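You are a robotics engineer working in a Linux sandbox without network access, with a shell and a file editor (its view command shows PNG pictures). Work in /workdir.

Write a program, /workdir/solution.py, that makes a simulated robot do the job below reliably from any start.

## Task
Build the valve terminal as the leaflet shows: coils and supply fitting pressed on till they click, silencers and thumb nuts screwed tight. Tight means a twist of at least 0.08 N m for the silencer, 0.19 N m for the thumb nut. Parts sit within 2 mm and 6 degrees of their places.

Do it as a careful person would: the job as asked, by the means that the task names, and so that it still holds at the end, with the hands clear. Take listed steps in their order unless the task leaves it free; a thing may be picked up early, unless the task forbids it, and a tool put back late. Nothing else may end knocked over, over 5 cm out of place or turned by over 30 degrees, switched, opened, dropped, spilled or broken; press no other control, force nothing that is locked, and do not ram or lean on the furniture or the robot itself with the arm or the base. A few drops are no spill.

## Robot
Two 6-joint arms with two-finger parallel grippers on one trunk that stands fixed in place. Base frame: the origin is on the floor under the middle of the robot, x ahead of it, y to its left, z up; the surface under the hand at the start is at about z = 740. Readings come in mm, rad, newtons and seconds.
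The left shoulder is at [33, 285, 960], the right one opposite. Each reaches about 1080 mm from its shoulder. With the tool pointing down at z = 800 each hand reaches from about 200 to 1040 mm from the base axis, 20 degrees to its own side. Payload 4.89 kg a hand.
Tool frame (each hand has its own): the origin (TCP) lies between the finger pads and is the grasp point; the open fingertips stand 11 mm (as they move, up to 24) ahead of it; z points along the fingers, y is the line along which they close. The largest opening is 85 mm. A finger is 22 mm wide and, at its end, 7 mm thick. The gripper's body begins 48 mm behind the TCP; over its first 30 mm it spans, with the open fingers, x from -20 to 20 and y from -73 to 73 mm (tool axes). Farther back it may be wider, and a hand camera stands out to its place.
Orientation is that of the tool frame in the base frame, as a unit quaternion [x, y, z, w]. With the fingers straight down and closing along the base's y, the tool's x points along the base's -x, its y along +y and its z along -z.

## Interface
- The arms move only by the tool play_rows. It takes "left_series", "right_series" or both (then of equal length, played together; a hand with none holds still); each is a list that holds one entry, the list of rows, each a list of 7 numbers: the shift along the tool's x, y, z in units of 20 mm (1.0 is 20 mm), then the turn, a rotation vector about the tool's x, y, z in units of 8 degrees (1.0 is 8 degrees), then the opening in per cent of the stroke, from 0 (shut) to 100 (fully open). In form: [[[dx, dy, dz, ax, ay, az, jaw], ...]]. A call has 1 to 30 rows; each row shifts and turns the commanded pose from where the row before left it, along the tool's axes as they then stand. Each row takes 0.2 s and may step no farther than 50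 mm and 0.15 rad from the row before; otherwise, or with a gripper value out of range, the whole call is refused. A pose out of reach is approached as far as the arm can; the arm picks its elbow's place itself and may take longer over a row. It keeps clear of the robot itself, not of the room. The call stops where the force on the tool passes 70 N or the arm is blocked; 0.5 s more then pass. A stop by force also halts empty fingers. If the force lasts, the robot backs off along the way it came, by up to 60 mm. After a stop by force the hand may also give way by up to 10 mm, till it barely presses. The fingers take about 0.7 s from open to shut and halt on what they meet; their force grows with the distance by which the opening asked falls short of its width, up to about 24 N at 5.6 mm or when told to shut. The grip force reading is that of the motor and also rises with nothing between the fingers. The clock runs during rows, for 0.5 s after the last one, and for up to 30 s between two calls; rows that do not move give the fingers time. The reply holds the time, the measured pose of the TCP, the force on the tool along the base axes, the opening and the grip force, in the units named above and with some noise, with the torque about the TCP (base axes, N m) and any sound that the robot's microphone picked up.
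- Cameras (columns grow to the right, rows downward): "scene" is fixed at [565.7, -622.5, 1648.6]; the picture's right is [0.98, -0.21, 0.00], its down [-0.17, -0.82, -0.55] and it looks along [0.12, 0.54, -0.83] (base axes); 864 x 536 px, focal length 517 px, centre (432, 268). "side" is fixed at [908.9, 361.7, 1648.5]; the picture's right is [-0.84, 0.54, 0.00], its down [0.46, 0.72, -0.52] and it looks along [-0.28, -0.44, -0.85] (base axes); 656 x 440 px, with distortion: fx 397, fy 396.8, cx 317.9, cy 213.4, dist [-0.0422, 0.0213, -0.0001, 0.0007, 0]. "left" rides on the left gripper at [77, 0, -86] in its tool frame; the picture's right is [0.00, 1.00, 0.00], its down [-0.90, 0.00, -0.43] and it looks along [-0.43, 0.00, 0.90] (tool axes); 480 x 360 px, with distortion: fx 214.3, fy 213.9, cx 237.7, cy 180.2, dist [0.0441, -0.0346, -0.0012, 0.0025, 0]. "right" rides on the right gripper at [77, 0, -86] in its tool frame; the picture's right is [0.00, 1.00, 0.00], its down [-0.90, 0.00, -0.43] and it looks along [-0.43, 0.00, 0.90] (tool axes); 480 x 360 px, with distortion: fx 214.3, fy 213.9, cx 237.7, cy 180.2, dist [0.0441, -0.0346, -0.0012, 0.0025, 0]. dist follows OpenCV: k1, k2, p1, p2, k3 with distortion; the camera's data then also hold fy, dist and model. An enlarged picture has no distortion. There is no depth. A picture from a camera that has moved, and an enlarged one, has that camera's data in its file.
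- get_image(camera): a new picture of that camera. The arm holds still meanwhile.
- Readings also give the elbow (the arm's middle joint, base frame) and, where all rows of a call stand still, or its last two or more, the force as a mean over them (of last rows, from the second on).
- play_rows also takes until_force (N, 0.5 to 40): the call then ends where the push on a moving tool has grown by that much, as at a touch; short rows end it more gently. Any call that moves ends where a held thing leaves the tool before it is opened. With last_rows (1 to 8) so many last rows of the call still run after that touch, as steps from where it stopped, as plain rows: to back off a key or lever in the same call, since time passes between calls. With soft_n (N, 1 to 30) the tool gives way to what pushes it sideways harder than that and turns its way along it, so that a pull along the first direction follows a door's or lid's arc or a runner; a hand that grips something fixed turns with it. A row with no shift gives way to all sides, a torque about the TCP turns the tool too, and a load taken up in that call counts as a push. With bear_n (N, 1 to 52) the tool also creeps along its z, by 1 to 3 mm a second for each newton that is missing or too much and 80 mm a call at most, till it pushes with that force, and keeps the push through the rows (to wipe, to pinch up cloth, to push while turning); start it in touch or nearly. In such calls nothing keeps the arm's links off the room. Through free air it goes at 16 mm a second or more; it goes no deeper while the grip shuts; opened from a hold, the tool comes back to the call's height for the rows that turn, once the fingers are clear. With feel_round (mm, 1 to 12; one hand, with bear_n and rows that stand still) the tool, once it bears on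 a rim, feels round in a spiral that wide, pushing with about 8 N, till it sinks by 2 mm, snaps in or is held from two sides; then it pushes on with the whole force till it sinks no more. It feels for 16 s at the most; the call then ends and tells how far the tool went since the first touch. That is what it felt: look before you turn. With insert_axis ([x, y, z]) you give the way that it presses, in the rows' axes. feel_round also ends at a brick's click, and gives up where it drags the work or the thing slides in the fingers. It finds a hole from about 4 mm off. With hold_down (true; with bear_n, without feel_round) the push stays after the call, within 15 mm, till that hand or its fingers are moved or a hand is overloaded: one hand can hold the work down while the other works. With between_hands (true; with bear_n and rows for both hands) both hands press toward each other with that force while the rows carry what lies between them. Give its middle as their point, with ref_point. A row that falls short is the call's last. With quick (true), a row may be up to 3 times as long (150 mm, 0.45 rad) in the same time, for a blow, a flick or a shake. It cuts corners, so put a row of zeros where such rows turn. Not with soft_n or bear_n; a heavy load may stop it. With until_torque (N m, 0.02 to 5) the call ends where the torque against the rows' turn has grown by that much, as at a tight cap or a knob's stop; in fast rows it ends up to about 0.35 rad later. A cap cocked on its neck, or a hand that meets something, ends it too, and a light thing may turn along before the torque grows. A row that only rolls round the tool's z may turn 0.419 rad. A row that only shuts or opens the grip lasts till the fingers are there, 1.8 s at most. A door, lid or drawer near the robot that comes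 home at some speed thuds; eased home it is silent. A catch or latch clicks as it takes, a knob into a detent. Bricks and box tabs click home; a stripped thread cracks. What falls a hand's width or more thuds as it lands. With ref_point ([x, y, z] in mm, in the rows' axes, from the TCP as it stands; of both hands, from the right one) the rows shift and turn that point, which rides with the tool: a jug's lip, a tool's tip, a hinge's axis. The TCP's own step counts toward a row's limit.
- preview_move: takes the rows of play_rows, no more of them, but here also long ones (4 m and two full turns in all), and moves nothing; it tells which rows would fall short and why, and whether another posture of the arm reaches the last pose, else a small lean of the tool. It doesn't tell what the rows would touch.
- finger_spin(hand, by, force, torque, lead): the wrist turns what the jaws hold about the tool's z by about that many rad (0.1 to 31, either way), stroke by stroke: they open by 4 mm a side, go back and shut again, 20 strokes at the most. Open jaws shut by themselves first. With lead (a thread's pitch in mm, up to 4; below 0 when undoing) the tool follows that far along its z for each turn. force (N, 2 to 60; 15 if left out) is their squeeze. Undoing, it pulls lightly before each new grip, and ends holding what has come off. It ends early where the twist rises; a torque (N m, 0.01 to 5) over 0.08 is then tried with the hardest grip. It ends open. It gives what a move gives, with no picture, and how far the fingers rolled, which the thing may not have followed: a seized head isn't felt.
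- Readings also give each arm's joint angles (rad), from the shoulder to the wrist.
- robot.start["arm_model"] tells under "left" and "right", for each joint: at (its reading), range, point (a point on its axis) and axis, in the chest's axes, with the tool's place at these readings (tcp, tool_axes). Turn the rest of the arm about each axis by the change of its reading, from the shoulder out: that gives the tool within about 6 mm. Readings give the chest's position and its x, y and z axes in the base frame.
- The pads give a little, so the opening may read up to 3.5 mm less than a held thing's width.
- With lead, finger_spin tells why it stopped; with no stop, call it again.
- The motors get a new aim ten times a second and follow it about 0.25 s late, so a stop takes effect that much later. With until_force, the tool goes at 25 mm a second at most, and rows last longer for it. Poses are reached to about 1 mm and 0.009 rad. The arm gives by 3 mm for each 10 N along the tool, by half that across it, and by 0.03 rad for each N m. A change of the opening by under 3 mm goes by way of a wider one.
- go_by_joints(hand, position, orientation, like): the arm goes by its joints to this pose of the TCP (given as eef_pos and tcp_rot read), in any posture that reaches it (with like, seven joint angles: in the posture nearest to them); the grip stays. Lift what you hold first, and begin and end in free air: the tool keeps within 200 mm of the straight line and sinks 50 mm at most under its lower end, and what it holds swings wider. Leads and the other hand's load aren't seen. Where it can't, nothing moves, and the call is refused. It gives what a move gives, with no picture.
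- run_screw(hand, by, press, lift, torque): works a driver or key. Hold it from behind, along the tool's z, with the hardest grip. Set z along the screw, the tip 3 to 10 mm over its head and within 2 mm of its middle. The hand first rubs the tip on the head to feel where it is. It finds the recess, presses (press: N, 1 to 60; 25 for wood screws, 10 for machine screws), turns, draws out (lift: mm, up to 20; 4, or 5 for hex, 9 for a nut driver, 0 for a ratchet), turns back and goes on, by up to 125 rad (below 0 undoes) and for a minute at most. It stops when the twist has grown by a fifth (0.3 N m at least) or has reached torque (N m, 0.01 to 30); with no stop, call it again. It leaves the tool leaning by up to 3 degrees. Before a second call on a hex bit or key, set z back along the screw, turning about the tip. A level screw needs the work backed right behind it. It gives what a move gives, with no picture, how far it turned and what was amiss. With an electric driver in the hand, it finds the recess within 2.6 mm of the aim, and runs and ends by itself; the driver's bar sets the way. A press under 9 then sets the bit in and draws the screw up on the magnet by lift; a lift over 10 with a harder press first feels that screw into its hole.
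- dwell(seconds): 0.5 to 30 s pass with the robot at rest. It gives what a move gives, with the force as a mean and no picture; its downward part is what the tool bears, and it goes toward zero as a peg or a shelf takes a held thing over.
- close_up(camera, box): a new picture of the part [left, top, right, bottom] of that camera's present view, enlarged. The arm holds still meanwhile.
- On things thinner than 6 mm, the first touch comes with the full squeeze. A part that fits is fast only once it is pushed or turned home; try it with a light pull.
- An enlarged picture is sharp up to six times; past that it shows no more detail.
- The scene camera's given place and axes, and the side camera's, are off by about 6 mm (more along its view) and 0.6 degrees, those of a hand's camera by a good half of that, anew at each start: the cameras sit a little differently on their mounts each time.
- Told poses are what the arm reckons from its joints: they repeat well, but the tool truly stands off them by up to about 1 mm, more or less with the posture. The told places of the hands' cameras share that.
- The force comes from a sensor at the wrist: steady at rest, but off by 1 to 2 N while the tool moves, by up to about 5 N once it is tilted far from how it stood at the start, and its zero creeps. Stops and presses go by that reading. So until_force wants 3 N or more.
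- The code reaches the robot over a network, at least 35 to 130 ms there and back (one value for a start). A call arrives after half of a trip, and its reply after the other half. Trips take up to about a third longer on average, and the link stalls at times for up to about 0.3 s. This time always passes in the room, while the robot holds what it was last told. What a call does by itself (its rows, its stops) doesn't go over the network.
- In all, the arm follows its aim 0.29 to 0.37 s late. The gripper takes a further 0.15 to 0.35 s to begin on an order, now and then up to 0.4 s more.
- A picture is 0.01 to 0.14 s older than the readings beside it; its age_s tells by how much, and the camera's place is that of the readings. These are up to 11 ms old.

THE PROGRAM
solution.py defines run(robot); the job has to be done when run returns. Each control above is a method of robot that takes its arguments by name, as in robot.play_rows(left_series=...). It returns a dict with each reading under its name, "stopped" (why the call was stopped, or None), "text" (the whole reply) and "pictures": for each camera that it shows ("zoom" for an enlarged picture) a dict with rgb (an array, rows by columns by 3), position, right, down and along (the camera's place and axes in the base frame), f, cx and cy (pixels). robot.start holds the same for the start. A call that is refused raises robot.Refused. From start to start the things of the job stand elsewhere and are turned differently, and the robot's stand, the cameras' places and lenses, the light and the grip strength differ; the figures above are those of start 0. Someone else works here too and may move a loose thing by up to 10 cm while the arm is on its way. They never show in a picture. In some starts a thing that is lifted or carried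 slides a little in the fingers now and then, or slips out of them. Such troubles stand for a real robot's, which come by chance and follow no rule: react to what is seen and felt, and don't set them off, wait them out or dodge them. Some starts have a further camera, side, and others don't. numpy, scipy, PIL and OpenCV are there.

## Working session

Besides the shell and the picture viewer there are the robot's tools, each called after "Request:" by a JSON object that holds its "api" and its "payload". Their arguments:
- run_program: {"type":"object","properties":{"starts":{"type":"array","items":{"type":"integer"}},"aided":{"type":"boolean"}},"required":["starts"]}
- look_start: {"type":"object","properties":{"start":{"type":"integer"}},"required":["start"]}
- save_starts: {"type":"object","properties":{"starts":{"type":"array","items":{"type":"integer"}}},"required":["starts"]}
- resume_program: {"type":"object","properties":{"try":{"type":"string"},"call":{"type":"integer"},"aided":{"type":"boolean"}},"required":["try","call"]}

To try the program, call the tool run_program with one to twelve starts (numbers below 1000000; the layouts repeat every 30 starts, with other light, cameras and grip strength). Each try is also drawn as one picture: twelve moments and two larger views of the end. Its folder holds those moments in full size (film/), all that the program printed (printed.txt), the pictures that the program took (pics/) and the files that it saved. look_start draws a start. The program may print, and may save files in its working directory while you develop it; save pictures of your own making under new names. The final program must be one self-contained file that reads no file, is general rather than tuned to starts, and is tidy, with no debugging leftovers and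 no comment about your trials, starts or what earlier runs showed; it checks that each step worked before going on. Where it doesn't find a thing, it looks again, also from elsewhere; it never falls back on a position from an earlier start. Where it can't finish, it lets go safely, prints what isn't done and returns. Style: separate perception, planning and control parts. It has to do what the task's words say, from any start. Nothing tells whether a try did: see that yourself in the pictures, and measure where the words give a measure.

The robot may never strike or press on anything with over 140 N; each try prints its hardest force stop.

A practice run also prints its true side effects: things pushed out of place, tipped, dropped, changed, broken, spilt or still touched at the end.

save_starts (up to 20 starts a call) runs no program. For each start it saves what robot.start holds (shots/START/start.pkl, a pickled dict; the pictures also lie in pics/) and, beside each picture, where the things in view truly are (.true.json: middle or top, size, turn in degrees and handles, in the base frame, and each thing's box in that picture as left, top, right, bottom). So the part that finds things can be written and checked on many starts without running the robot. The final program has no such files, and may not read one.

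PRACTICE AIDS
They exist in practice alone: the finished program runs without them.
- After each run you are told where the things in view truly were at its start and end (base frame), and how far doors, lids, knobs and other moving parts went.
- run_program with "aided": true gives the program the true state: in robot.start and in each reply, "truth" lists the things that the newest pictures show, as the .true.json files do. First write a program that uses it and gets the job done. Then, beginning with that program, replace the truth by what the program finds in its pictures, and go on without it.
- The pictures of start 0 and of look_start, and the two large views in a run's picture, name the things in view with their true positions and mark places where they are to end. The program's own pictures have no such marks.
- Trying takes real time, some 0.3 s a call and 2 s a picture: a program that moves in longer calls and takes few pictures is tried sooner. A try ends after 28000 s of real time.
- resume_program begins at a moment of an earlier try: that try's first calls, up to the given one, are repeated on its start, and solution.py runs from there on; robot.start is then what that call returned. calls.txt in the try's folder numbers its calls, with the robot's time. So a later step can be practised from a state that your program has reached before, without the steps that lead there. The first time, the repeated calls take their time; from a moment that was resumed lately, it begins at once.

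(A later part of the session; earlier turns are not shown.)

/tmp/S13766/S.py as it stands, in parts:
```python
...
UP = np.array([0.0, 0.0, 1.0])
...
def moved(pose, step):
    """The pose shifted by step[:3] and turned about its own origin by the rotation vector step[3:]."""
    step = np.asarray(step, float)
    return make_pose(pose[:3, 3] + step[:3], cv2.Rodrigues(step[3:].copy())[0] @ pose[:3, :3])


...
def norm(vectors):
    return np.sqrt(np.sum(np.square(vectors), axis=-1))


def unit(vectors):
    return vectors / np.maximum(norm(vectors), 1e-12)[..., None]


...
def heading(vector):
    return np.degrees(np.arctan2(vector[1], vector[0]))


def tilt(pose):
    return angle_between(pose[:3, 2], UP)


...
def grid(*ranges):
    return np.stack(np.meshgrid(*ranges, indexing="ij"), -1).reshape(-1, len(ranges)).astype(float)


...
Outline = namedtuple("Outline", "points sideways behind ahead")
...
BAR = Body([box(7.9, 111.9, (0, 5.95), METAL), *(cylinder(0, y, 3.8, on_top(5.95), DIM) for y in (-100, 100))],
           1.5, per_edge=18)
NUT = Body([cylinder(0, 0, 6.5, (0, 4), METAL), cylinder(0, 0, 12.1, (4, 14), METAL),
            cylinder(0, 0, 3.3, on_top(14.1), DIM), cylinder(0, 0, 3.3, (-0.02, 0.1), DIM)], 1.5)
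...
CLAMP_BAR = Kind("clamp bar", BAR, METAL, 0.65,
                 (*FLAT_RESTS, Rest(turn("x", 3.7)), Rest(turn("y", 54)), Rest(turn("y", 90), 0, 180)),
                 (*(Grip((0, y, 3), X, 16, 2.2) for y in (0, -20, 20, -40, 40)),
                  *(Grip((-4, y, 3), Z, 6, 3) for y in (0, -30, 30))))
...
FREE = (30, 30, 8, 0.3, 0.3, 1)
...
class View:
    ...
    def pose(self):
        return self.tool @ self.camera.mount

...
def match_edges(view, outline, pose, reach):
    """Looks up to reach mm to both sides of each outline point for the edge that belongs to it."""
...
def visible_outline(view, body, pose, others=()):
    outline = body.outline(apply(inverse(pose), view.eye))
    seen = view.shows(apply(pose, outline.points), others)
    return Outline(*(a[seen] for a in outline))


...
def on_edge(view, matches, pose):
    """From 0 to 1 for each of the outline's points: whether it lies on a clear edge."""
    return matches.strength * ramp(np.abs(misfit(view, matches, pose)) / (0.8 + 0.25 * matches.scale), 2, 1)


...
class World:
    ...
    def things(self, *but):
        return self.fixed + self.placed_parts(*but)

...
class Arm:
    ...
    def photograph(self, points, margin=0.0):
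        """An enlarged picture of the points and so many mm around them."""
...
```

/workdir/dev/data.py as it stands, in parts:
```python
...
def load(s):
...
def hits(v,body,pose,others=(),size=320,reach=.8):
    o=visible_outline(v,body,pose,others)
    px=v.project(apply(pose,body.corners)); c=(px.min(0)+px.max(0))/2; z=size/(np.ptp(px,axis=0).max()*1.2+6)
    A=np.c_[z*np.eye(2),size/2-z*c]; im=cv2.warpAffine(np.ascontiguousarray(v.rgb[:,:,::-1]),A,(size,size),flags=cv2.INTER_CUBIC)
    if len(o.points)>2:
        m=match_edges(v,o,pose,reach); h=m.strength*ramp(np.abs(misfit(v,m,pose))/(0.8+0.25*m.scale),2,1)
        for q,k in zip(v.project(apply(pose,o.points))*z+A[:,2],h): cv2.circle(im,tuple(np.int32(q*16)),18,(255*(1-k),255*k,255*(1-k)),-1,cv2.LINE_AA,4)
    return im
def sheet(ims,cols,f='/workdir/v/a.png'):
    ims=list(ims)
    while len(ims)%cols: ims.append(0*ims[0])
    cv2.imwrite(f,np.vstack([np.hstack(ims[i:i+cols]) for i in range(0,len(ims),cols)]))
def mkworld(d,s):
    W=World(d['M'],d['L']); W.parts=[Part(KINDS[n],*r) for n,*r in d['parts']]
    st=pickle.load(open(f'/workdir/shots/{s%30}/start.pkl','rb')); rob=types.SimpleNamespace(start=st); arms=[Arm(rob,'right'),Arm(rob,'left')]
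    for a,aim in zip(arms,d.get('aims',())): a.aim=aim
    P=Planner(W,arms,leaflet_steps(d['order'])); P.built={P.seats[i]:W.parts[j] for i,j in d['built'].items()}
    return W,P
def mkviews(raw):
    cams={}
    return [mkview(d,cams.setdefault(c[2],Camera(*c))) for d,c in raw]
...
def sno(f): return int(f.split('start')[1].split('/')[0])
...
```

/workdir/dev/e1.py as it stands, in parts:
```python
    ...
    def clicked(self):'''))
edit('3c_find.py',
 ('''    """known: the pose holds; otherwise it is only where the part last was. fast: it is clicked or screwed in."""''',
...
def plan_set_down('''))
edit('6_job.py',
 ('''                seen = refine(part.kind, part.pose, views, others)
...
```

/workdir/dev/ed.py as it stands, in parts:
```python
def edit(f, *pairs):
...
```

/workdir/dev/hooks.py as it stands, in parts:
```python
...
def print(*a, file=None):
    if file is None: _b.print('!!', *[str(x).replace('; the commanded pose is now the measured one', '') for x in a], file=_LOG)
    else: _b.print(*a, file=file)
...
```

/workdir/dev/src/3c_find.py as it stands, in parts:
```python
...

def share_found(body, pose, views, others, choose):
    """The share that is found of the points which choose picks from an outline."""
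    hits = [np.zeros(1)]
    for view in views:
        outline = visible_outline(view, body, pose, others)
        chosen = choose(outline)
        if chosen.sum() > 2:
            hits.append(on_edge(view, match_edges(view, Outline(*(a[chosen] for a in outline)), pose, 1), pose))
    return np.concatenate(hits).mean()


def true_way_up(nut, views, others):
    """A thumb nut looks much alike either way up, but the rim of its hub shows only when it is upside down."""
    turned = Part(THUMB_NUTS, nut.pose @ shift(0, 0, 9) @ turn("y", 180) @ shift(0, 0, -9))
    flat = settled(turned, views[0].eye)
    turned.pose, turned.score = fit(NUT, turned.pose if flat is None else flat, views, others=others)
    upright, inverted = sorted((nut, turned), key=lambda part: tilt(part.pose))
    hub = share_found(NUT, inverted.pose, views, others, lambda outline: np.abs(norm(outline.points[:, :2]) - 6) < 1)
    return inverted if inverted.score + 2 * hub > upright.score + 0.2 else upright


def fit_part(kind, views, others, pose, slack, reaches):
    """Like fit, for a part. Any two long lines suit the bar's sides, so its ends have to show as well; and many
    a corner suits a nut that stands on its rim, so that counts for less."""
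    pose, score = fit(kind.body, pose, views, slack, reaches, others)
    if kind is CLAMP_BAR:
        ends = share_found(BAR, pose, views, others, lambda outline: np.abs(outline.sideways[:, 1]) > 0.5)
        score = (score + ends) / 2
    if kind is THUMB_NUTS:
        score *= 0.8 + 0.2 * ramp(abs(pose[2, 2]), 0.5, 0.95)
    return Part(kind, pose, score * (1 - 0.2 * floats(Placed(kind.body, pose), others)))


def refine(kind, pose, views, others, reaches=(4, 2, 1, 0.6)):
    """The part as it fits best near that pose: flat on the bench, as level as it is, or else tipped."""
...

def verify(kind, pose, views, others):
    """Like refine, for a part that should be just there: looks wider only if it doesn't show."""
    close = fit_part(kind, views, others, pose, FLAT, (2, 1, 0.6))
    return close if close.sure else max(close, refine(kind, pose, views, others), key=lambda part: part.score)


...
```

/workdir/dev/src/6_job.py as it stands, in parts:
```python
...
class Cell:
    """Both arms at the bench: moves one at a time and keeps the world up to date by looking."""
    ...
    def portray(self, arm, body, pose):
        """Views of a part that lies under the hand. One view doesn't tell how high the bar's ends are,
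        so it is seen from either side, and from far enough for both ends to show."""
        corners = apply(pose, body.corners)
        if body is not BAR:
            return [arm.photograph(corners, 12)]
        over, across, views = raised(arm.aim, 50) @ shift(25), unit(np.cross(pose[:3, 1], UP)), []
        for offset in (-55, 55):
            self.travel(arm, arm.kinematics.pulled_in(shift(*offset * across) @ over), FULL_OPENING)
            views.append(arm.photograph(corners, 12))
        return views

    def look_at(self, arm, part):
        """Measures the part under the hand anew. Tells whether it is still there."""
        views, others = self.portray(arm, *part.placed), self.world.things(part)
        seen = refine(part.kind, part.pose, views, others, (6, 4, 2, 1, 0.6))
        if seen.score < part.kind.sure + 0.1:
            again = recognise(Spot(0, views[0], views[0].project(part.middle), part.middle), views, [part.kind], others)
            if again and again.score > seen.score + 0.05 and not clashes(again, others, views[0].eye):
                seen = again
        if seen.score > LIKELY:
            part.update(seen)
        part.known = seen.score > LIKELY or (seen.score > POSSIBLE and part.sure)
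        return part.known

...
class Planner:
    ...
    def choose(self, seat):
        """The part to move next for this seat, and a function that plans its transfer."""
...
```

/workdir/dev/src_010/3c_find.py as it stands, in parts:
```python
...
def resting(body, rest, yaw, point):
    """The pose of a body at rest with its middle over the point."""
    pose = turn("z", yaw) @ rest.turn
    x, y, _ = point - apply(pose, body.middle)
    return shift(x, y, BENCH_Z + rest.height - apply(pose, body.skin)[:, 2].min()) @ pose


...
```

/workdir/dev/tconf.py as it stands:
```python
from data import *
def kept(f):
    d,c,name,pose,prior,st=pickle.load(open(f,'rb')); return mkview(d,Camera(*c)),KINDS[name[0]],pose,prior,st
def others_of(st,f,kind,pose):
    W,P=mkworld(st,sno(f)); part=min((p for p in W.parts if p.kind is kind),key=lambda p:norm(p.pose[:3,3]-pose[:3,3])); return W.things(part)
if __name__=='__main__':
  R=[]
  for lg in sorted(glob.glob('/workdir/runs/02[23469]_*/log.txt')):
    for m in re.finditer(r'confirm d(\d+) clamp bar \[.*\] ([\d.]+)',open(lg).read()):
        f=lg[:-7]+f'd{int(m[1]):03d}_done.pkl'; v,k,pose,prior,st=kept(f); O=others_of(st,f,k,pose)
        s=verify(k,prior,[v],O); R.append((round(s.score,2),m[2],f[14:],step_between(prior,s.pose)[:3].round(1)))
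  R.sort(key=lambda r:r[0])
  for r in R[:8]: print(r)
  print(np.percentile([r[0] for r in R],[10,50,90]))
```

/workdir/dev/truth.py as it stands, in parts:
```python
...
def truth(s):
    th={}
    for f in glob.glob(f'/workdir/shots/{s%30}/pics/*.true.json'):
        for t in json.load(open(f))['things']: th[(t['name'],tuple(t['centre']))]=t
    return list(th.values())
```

```bash
cd /workdir; for d in runs/032_*; do echo $d; grep -E "BAR|CRASH|Error|^look" $d/log.txt | (head -2; tail -1); done; cd dev; cat > tbar.py <<'E'
from data import *
def cases():
    for f in sorted(glob.glob('/workdir/runs/032_*/bar.pkl')):
        raw,st,first=pickle.load(open(f,'rb')); W,P=mkworld(st,sno(f)); bar=[p for p in W.parts if p.kind is CLAMP_BAR][0]
        T=np.array([t for t in truth(sno(f)) if 'bar' in t['name']][0]['centre'])
        yield f,mkviews(raw)[-2:],W,bar,first,T
if __name__=='__main__':
    ims=[]
    for f,V,W,bar,first,T in cases():
        print(f[14:26],(bar.middle-T).round(1),tilt(bar.pose).round(1),round(bar.score,2))
        for v in V: ims.append(hits(v,BAR,bar.pose,W.things(bar),size=520)[:,130:390])
    sheet(ims,6)
E
export OMP_NUM_THREADS=1 OPENBLAS_NUM_THREADS=1; timeout 500 python -u tbar.py
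```

```text
runs/032_start108
BAR survey [570.62 -81.33 748.14] 54.0 0.74
BAR 2 [571.35 -81.58 747.07] [-46.67   0.11] 0.73
runs/032_start121
BAR survey [560.01 -63.9  750.69] 2.3 0.81
BAR 2 [560.34 -64.58 748.89] [ 0.   -3.43] 0.83
runs/032_start175
BAR survey [460.27 -20.58 744.84] 1.42 0.84
BAR 2 [459.69 -19.03 748.82] [ 0.  -3.2] 0.77
runs/032_start177
BAR survey [710.08 -16.93 747.98] 72.35 0.79
BAR 2 [711.1  -20.03 747.9 ] [-57.3  -0. ] 0.54
runs/032_start189
BAR survey [587.78  11.74 752.87] 0.16 0.92
BAR 2 [588.29  11.95 753.11] [ 0.   -0.38] 0.87
runs/032_start67
BAR survey [ 540.68 -133.08  742.98] 0.02 0.71
BAR 2 [ 542.13 -134.98  741.99] [-0.    0.46] 0.84
032_start108 [-0.7 -0.6 -0.9] 54.5 0.73
032_start121 [ 0.3 -0.6 -1.1] 3.4 0.83
032_start175 [ 0.7  1.  -1.2] 3.2 0.77
032_start177 [ 0.7 -0.7 -0.6] 3.4 0.77
032_start189 [ 0.3  1.  -0.9] 0.4 0.87
032_start67/ [ 0.1  0.  -1. ] 0.5 0.84
```

View /workdir/v/a.png

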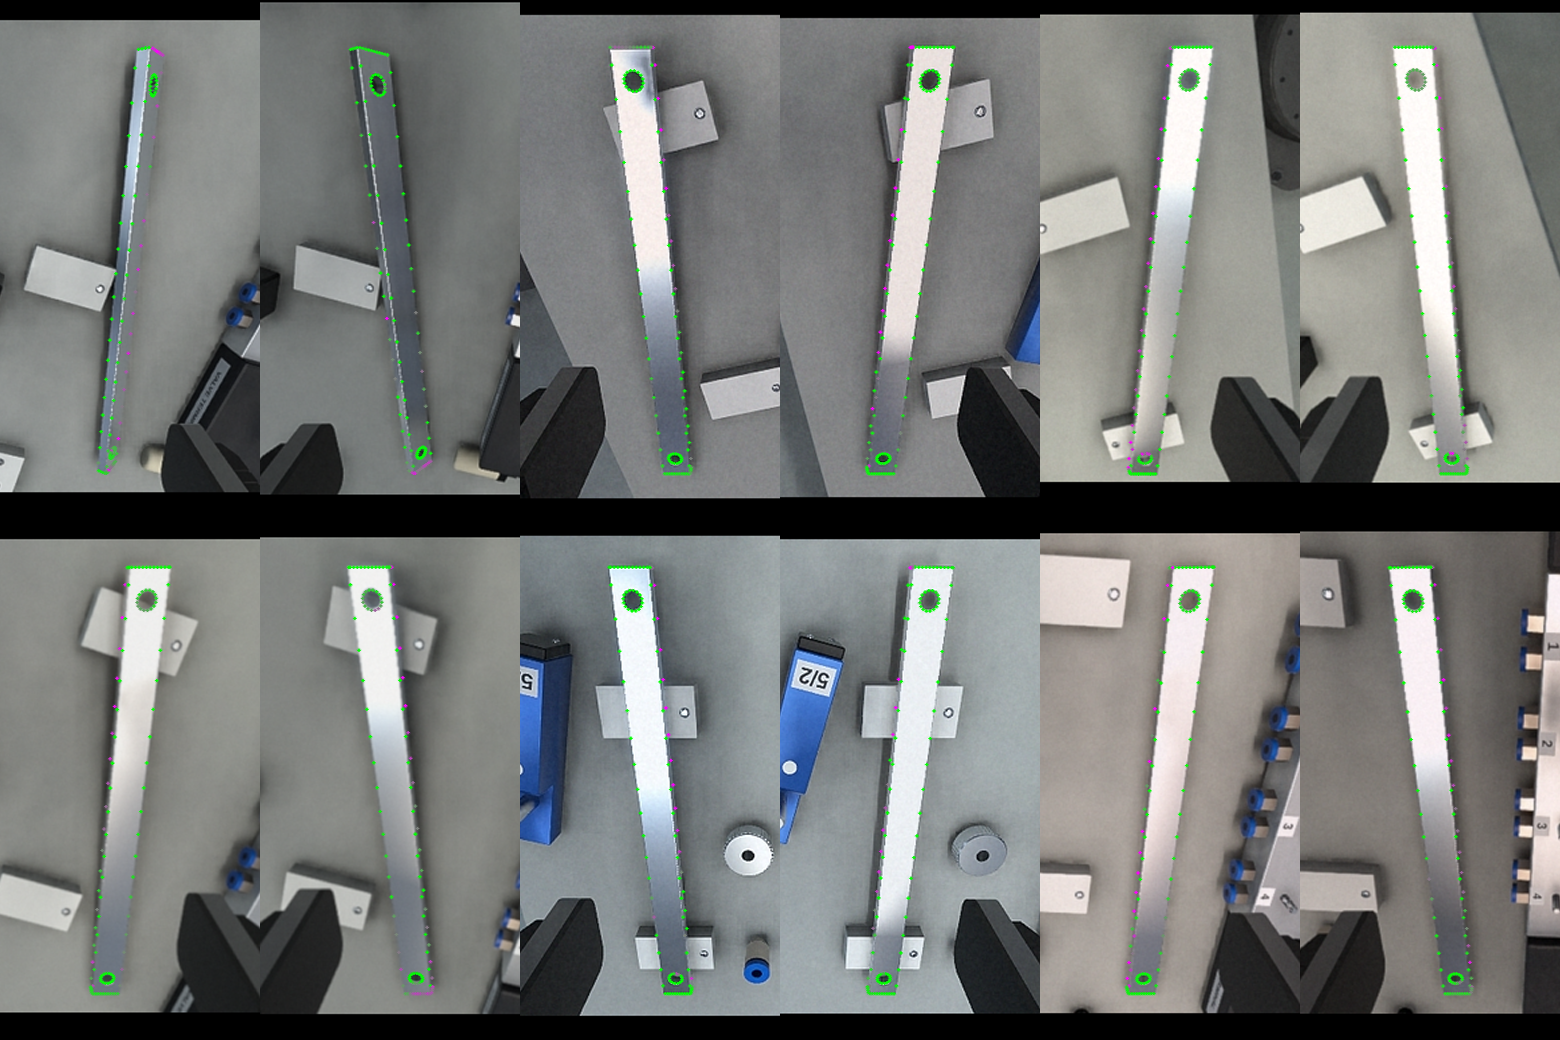

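```bash
cd /workdir/dev; cat > e.py <<'E'
from ed import edit
edit('3c_find.py',
(("def share_found", "def true_way_up"),
'''def found_on(body, pose, views, others, choose):
    """From 0 to 1 for each of the points that choose picks from the outlines: whether it is found."""
    hits = []
    for view in views:
        outline = visible_outline(view, body, pose, others)
        chosen = choose(outline)
        if chosen.sum() > 2:
            hits.extend(on_edge(view, match_edges(view, Outline(*(a[chosen] for a in outline)), pose, 1), pose))
    return hits


def on_hub(outline):
    return np.abs(norm(outline.points[:, :2]) - 6) < 1


def on_end(side, outline):
    return (np.abs(outline.sideways[:, 1]) > 0.5) & (side * outline.points[:, 1] > 0)


'''),
("""    hub = share_found(NUT, inverted.pose, views, others, lambda outline: np.abs(norm(outline.points[:, :2]) - 6) < 1)
""","""    hub = np.mean([0, *found_on(NUT, inverted.pose, views, others, on_hub)])
"""),
("""        ends = share_found(BAR, pose, views, others, lambda outline: np.abs(outline.sideways[:, 1]) > 0.5)
        score = (score + ends) / 2
""","""        ends = (found_on(BAR, pose, views, others, partial(on_end, side)) for side in (-1, 1))
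        score = (score + min((np.mean(hits) for hits in ends if len(hits) > 8), default=0)) / 2
"""),
("so its ends have to show as well; and many\n    a corner","so each end in sight has to show as well;\n    and many a corner"))
E
python e.py; cat > t.py <<'E'
from tbar import *
import time
g=np.random.default_rng(0)
for f,V,W,bar,first,T in cases():
    good=bar.pose; cell=Cell.__new__(Cell); cell.world=W; cell.portray=lambda *a:V; out=[]
    for i in range(8):
        flat=resting(BAR,CLAMP_BAR.rests[[0,1,2,3,4,0,1,0][i]],heading(good[:3,1])-90+g.normal(0,.7),T+good[:3,1]*g.normal(0,12)+g.normal(0,1.5,3))
        bar.pose=flat if i else good; bar.score=.8; t=time.time(); cell.look_at(None,bar); out.append(f'{norm(bar.middle-T):.1f}/{bar.score:.2f}/{time.time()-t:.0f}s')
    print(f[14:26],*out)
E
export OMP_NUM_THREADS=1 OPENBLAS_NUM_THREADS=1; timeout 500 python -u t.py; timeout 100 python -u tconf.py; cat tsurv.py
```

```text
032_start108 1.3/0.70/2s 1.9/0.48/2s 1.3/0.70/2s 1.3/0.70/2s 14.3/0.47/2s 1.3/0.70/2s 1.3/0.70/2s 1.3/0.70/2s
032_start121 1.3/0.82/0s 7.2/0.71/2s 15.4/0.80/2s 1.3/0.82/2s 5.4/0.67/2s 7.2/0.70/2s 1.3/0.82/2s 1.3/0.82/2s
032_start175 1.4/0.77/0s 1.4/0.77/2s 20.1/0.80/2s 1.4/0.77/2s 9.5/0.47/2s 1.4/0.77/2s 1.4/0.77/0s 7.3/0.53/2s
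032_start177 1.2/0.75/2s 7.4/0.69/2s 1.2/0.75/2s 7.6/0.68/2s 1.2/0.75/2s 7.4/0.69/2s 1.2/0.75/2s 1.2/0.75/2s
032_start189 1.3/0.87/0s 1.3/0.87/0s 1.3/0.87/0s 1.3/0.87/1s 24.0/0.65/2s 1.3/0.87/1s 1.3/0.87/1s 1.3/0.87/1s
032_start67/ 1.0/0.84/0s 1.0/0.84/1s 29.6/0.80/2s 1.0/0.84/1s 10.2/0.66/2s 2.0/0.47/2s 13.3/0.56/2s 5.1/0.65/2s
(np.float64(0.28), '0.49', '029_start189/d081_done.pkl', array([0.6, 4.4, 8.6]))
(np.float64(0.66), '0.83', '022_start89/d088_done.pkl', array([-0.1,  0.4,  0. ]))
(np.float64(0.67), '0.82', '024_start138/d123_done.pkl', array([ 0.2, -0.4, -0. ]))
(np.float64(0.68), '0.8', '029_start183/d096_done.pkl', array([ 0.2, -0.1,  0. ]))
(np.float64(0.69), '0.78', '022_start71/d087_done.pkl', array([ 0.5,  0.5, -0. ]))
(np.float64(0.69), '0.8', '024_start120/d082_done.pkl', array([-0.1, -0.1,  0. ]))
(np.float64(0.72), '0.81', '026_start156/d085_done.pkl', array([-0.2, -0.7,  0. ]))
(np.float64(0.73), '0.8', '022_start61/d080_done.pkl', array([-0.1, -1.1, -0. ]))
[0.71 0.79 0.85]
from data import *
import time
ALL=[SUPPLY_FITTING,*[SILENCERS]*2,*[SEAL_PLATES]*4,VALVES[BLUE],VALVES[BLUE],VALVES[RED],VALVES[GOLD],*[COILS]*4,CLAMP_BAR,*[THUMB_NUTS]*2]
for pat in sys.argv[1:]:
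  for f in sorted(glob.glob(f'/workdir/runs/{pat}/d000_views.pkl')):
    raw,st,_=pickle.load(open(f,'rb')); V=mkviews(raw); W,P=mkworld(st,sno(f)); t=time.time()
    F=find_parts(V,ALL,W.fixed,W.bench); miss=[]
    for T in truth(sno(f)%30):
        c=[norm(p.middle-T['centre']) for p in F if p.kind.name in T['name']]
        if not c or min(c)>5: miss.append((T['name'],T['centre'],c and round(float(min(c)))))
    print(f.split('/')[-2],len(F),f'{time.time()-t:.0f}s',*[ps(p) for p in F if p.score<p.kind.sure+.03 or (tilt(p.pose)>25 and p.kind is not SEAL_PLATES)],*(['MISS']+miss if miss else []),flush=True)
```

```bash
cd /workdir/dev; cat > t.py <<'E'
from tbar import *
import time
g=np.random.default_rng(0); ims=[]
for f,V,W,bar,first,T in cases():
    good=bar.pose; cell=Cell.__new__(Cell); cell.world=W; cell.portray=lambda *a:V; out=[]
    for i in range(int(sys.argv[1])):
        flat=resting(BAR,CLAMP_BAR.rests[[0,1,2,3,4,0,1,0][i%8]],heading(good[:3,1])-90+g.normal(0,.7),T+good[:3,1]*g.normal(0,12)+g.normal(0,1.5,3))
        bar.pose=flat if i else good; bar.score=.8; t=time.time(); cell.look_at(None,bar)
        if norm(bar.middle-T)>2.5:
            out.append(f'{(bar.middle-T).round()}t{tilt(bar.pose):.0f}/{bar.score:.2f}')
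            if bar.score>.64 and len(ims)<12: ims+=[hits(v,BAR,bar.pose,W.things(bar),size=520)[:,130:390] for v in V]
    print(f[14:26],*out)
if ims: sheet(ims,6)
E
export OMP_NUM_THREADS=1 OPENBLAS_NUM_THREADS=1; timeout 500 python -u t.py 8
```

```text
032_start108 [-6. 13.  1.]t95/0.47
032_start121 [-1. -0. -7.]t0/0.71 [ 3. 15.  0.]t4/0.80 [ 2. -0. -5.]t1/0.67 [-1.  0. -7.]t0/0.70
032_start175 [ -6. -19.   0.]t4/0.80 [3. 9. 1.]t100/0.47 [ 2.  0. -7.]t0/0.53
032_start177 [ 2.  0. -7.]t0/0.69 [ 2.  0. -7.]t0/0.68 [ 2.  0. -7.]t0/0.69
032_start189 [11. 21. -6.]t91/0.65
032_start67/ [-3. 29.  7.]t4/0.80 [ 0. -0. 10.]t85/0.66 [-2. 12.  5.]t90/0.56 [ 1. -0.  5.]t90/0.65
```

View /workdir/v/a.png

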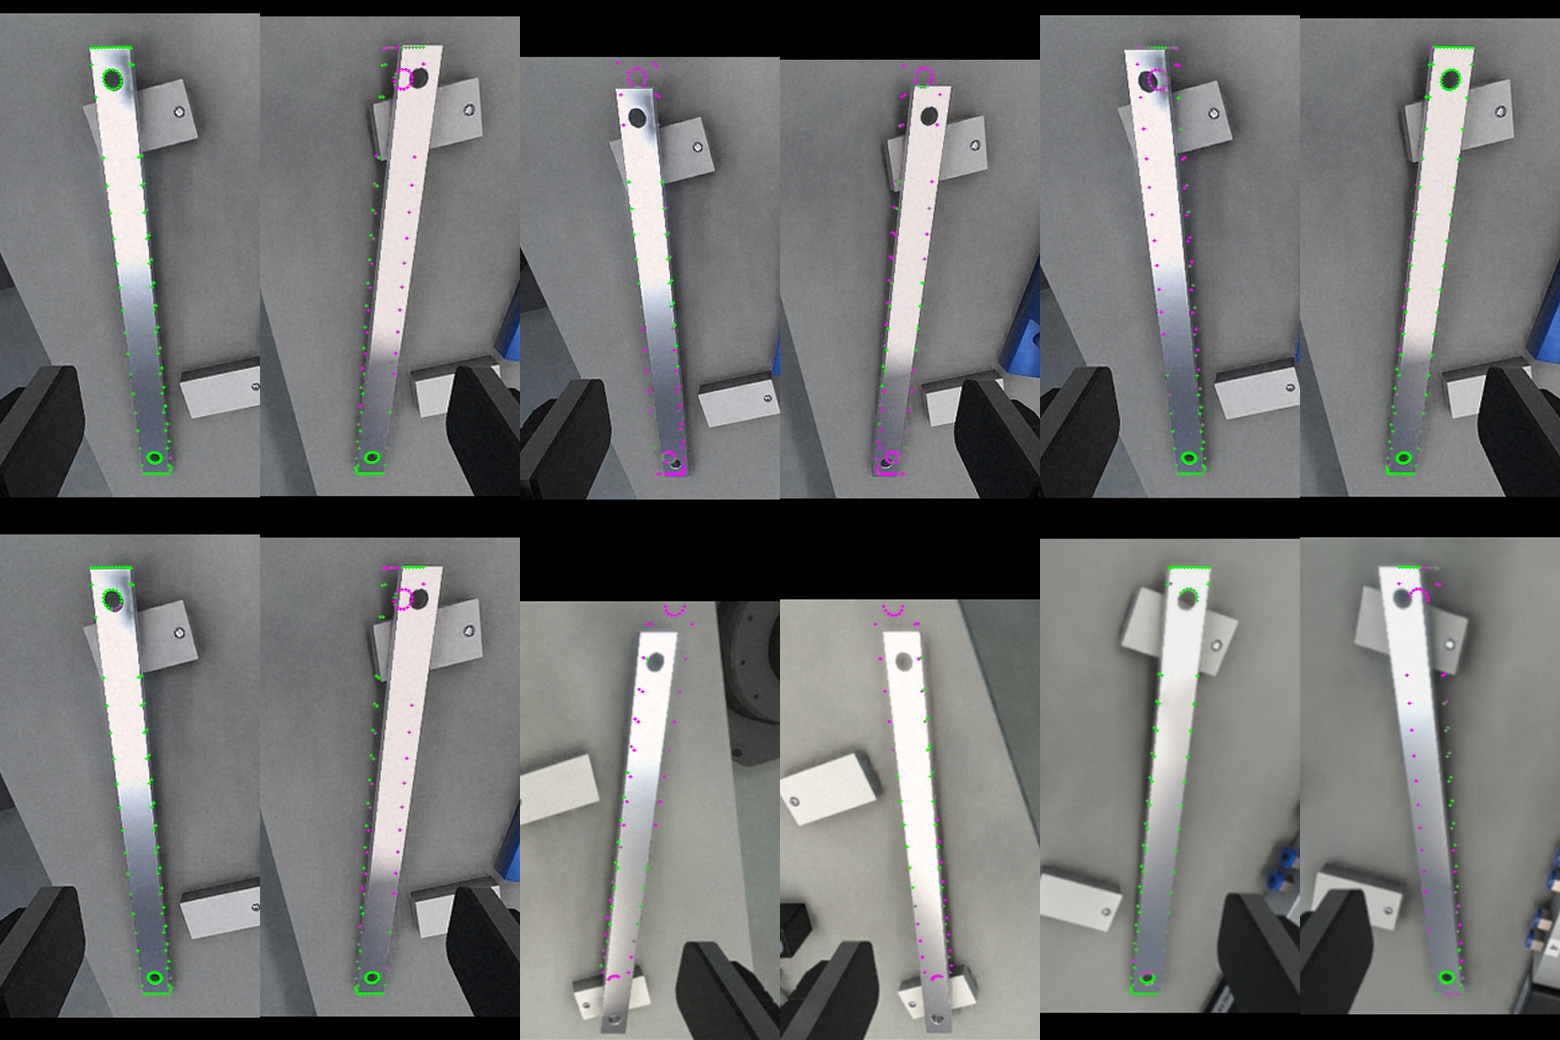

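```bash
cd /workdir/dev; cat > e.py <<'E'
from ed import edit
edit('3c_find.py',
("def verify(kind, pose",
'''def refine_bar(pose, views, others):
    """Like refine, from many starts: the bar may lie farther along, higher, lower or on another slope."""
    along = unit(pose[:3, 1] * (1, 1, 0))
    starts = [moved(pose, [*(y * along + z * UP), *(slope * np.cross(along, UP))])
              for y, z, slope in grid((-20, -10, 0, 10, 20), (-7, 0, 7), (-0.06, 0, 0.06))]
    fits = sorted((fit_part(CLAMP_BAR, views, others, start, FREE, (6, 3, 1)) for start in starts),
                  key=lambda part: -part.score)
    return max((refine(CLAMP_BAR, part.pose, views, others) for part in fits[:3]), key=lambda part: part.merit)


def verify(kind, pose'''))
edit('6_job.py',
("""                seen = again
""","""                seen = again
        if part.kind is CLAMP_BAR:
            seen = max(seen, refine_bar(seen.pose, views, others), key=lambda bar: bar.merit)
"""),
("""            views.append(arm.photograph(corners, 12))
""","""            views.append(arm.photograph(corners, 25))
"""))
E
python e.py; export OMP_NUM_THREADS=1 OPENBLAS_NUM_THREADS=1; time timeout 550 python -u t.py 12
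```

```text
032_start108 [ -9.  26. -12.]t77/0.56 [17. 24. 23.]t29/0.50 [ 28. -33.  -5.]t0/0.49
032_start121
032_start175 [ -2.   2. -12.]t100/0.81 [ -3. -20.  -2.]t54/0.80
032_start177
032_start189 [-9. 43. -6.]t99/0.67 [-2.  1. -5.]t107/0.74
032_start67/ [-2. -1. 10.]t110/0.83 [-3. -0. -5.]t76/0.71
real	3m41.915s
user	3m39.263s
sys	0m1.270s
```

```bash
cd /workdir/dev; wc -l src/*; grep -n "refine_bar" -r src; cat t.py; cat tbar.py
```

```text
   112 src/1_geometry.py
   154 src/2a_body.py
   169 src/2b_models.py
   192 src/3a_fit.py
    82 src/3b_calib.py
   460 src/3c_find.py
    62 src/4a_reach.py
   302 src/4b_plan.py
   134 src/5_control.py
   672 src/6_job.py
  2339 total
src/3c_find.py:255:def refine_bar(pose, views, others):
src/6_job.py:236:            seen = max(seen, refine_bar(seen.pose, views, others), key=lambda bar: bar.merit)
from tbar import *
import time
g=np.random.default_rng(0); ims=[]
for f,V,W,bar,first,T in cases():
    good=bar.pose; cell=Cell.__new__(Cell); cell.world=W; cell.portray=lambda *a:V; out=[]
    for i in range(int(sys.argv[1])):
        flat=resting(BAR,CLAMP_BAR.rests[[0,1,2,3,4,0,1,0][i%8]],heading(good[:3,1])-90+g.normal(0,.7),T+good[:3,1]*g.normal(0,12)+g.normal(0,1.5,3))
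        bar.pose=flat if i else good; bar.score=.8; t=time.time(); cell.look_at(None,bar)
        if norm(bar.middle-T)>2.5:
            out.append(f'{(bar.middle-T).round()}t{tilt(bar.pose):.0f}/{bar.score:.2f}')
            if bar.score>.64 and len(ims)<12: ims+=[hits(v,BAR,bar.pose,W.things(bar),size=520)[:,130:390] for v in V]
    print(f[14:26],*out)
if ims: sheet(ims,6)
from data import *
def cases():
    for f in sorted(glob.glob('/workdir/runs/032_*/bar.pkl')):
        raw,st,first=pickle.load(open(f,'rb')); W,P=mkworld(st,sno(f)); bar=[p for p in W.parts if p.kind is CLAMP_BAR][0]
        T=np.array([t for t in truth(sno(f)) if 'bar' in t['name']][0]['centre'])
        yield f,mkviews(raw)[-2:],W,bar,first,T
if __name__=='__main__':
    ims=[]
    for f,V,W,bar,first,T in cases():
        print(f[14:26],(bar.middle-T).round(1),tilt(bar.pose).round(1),round(bar.score,2))
        for v in V: ims.append(hits(v,BAR,bar.pose,W.things(bar),size=520)[:,130:390])
    sheet(ims,6)
```

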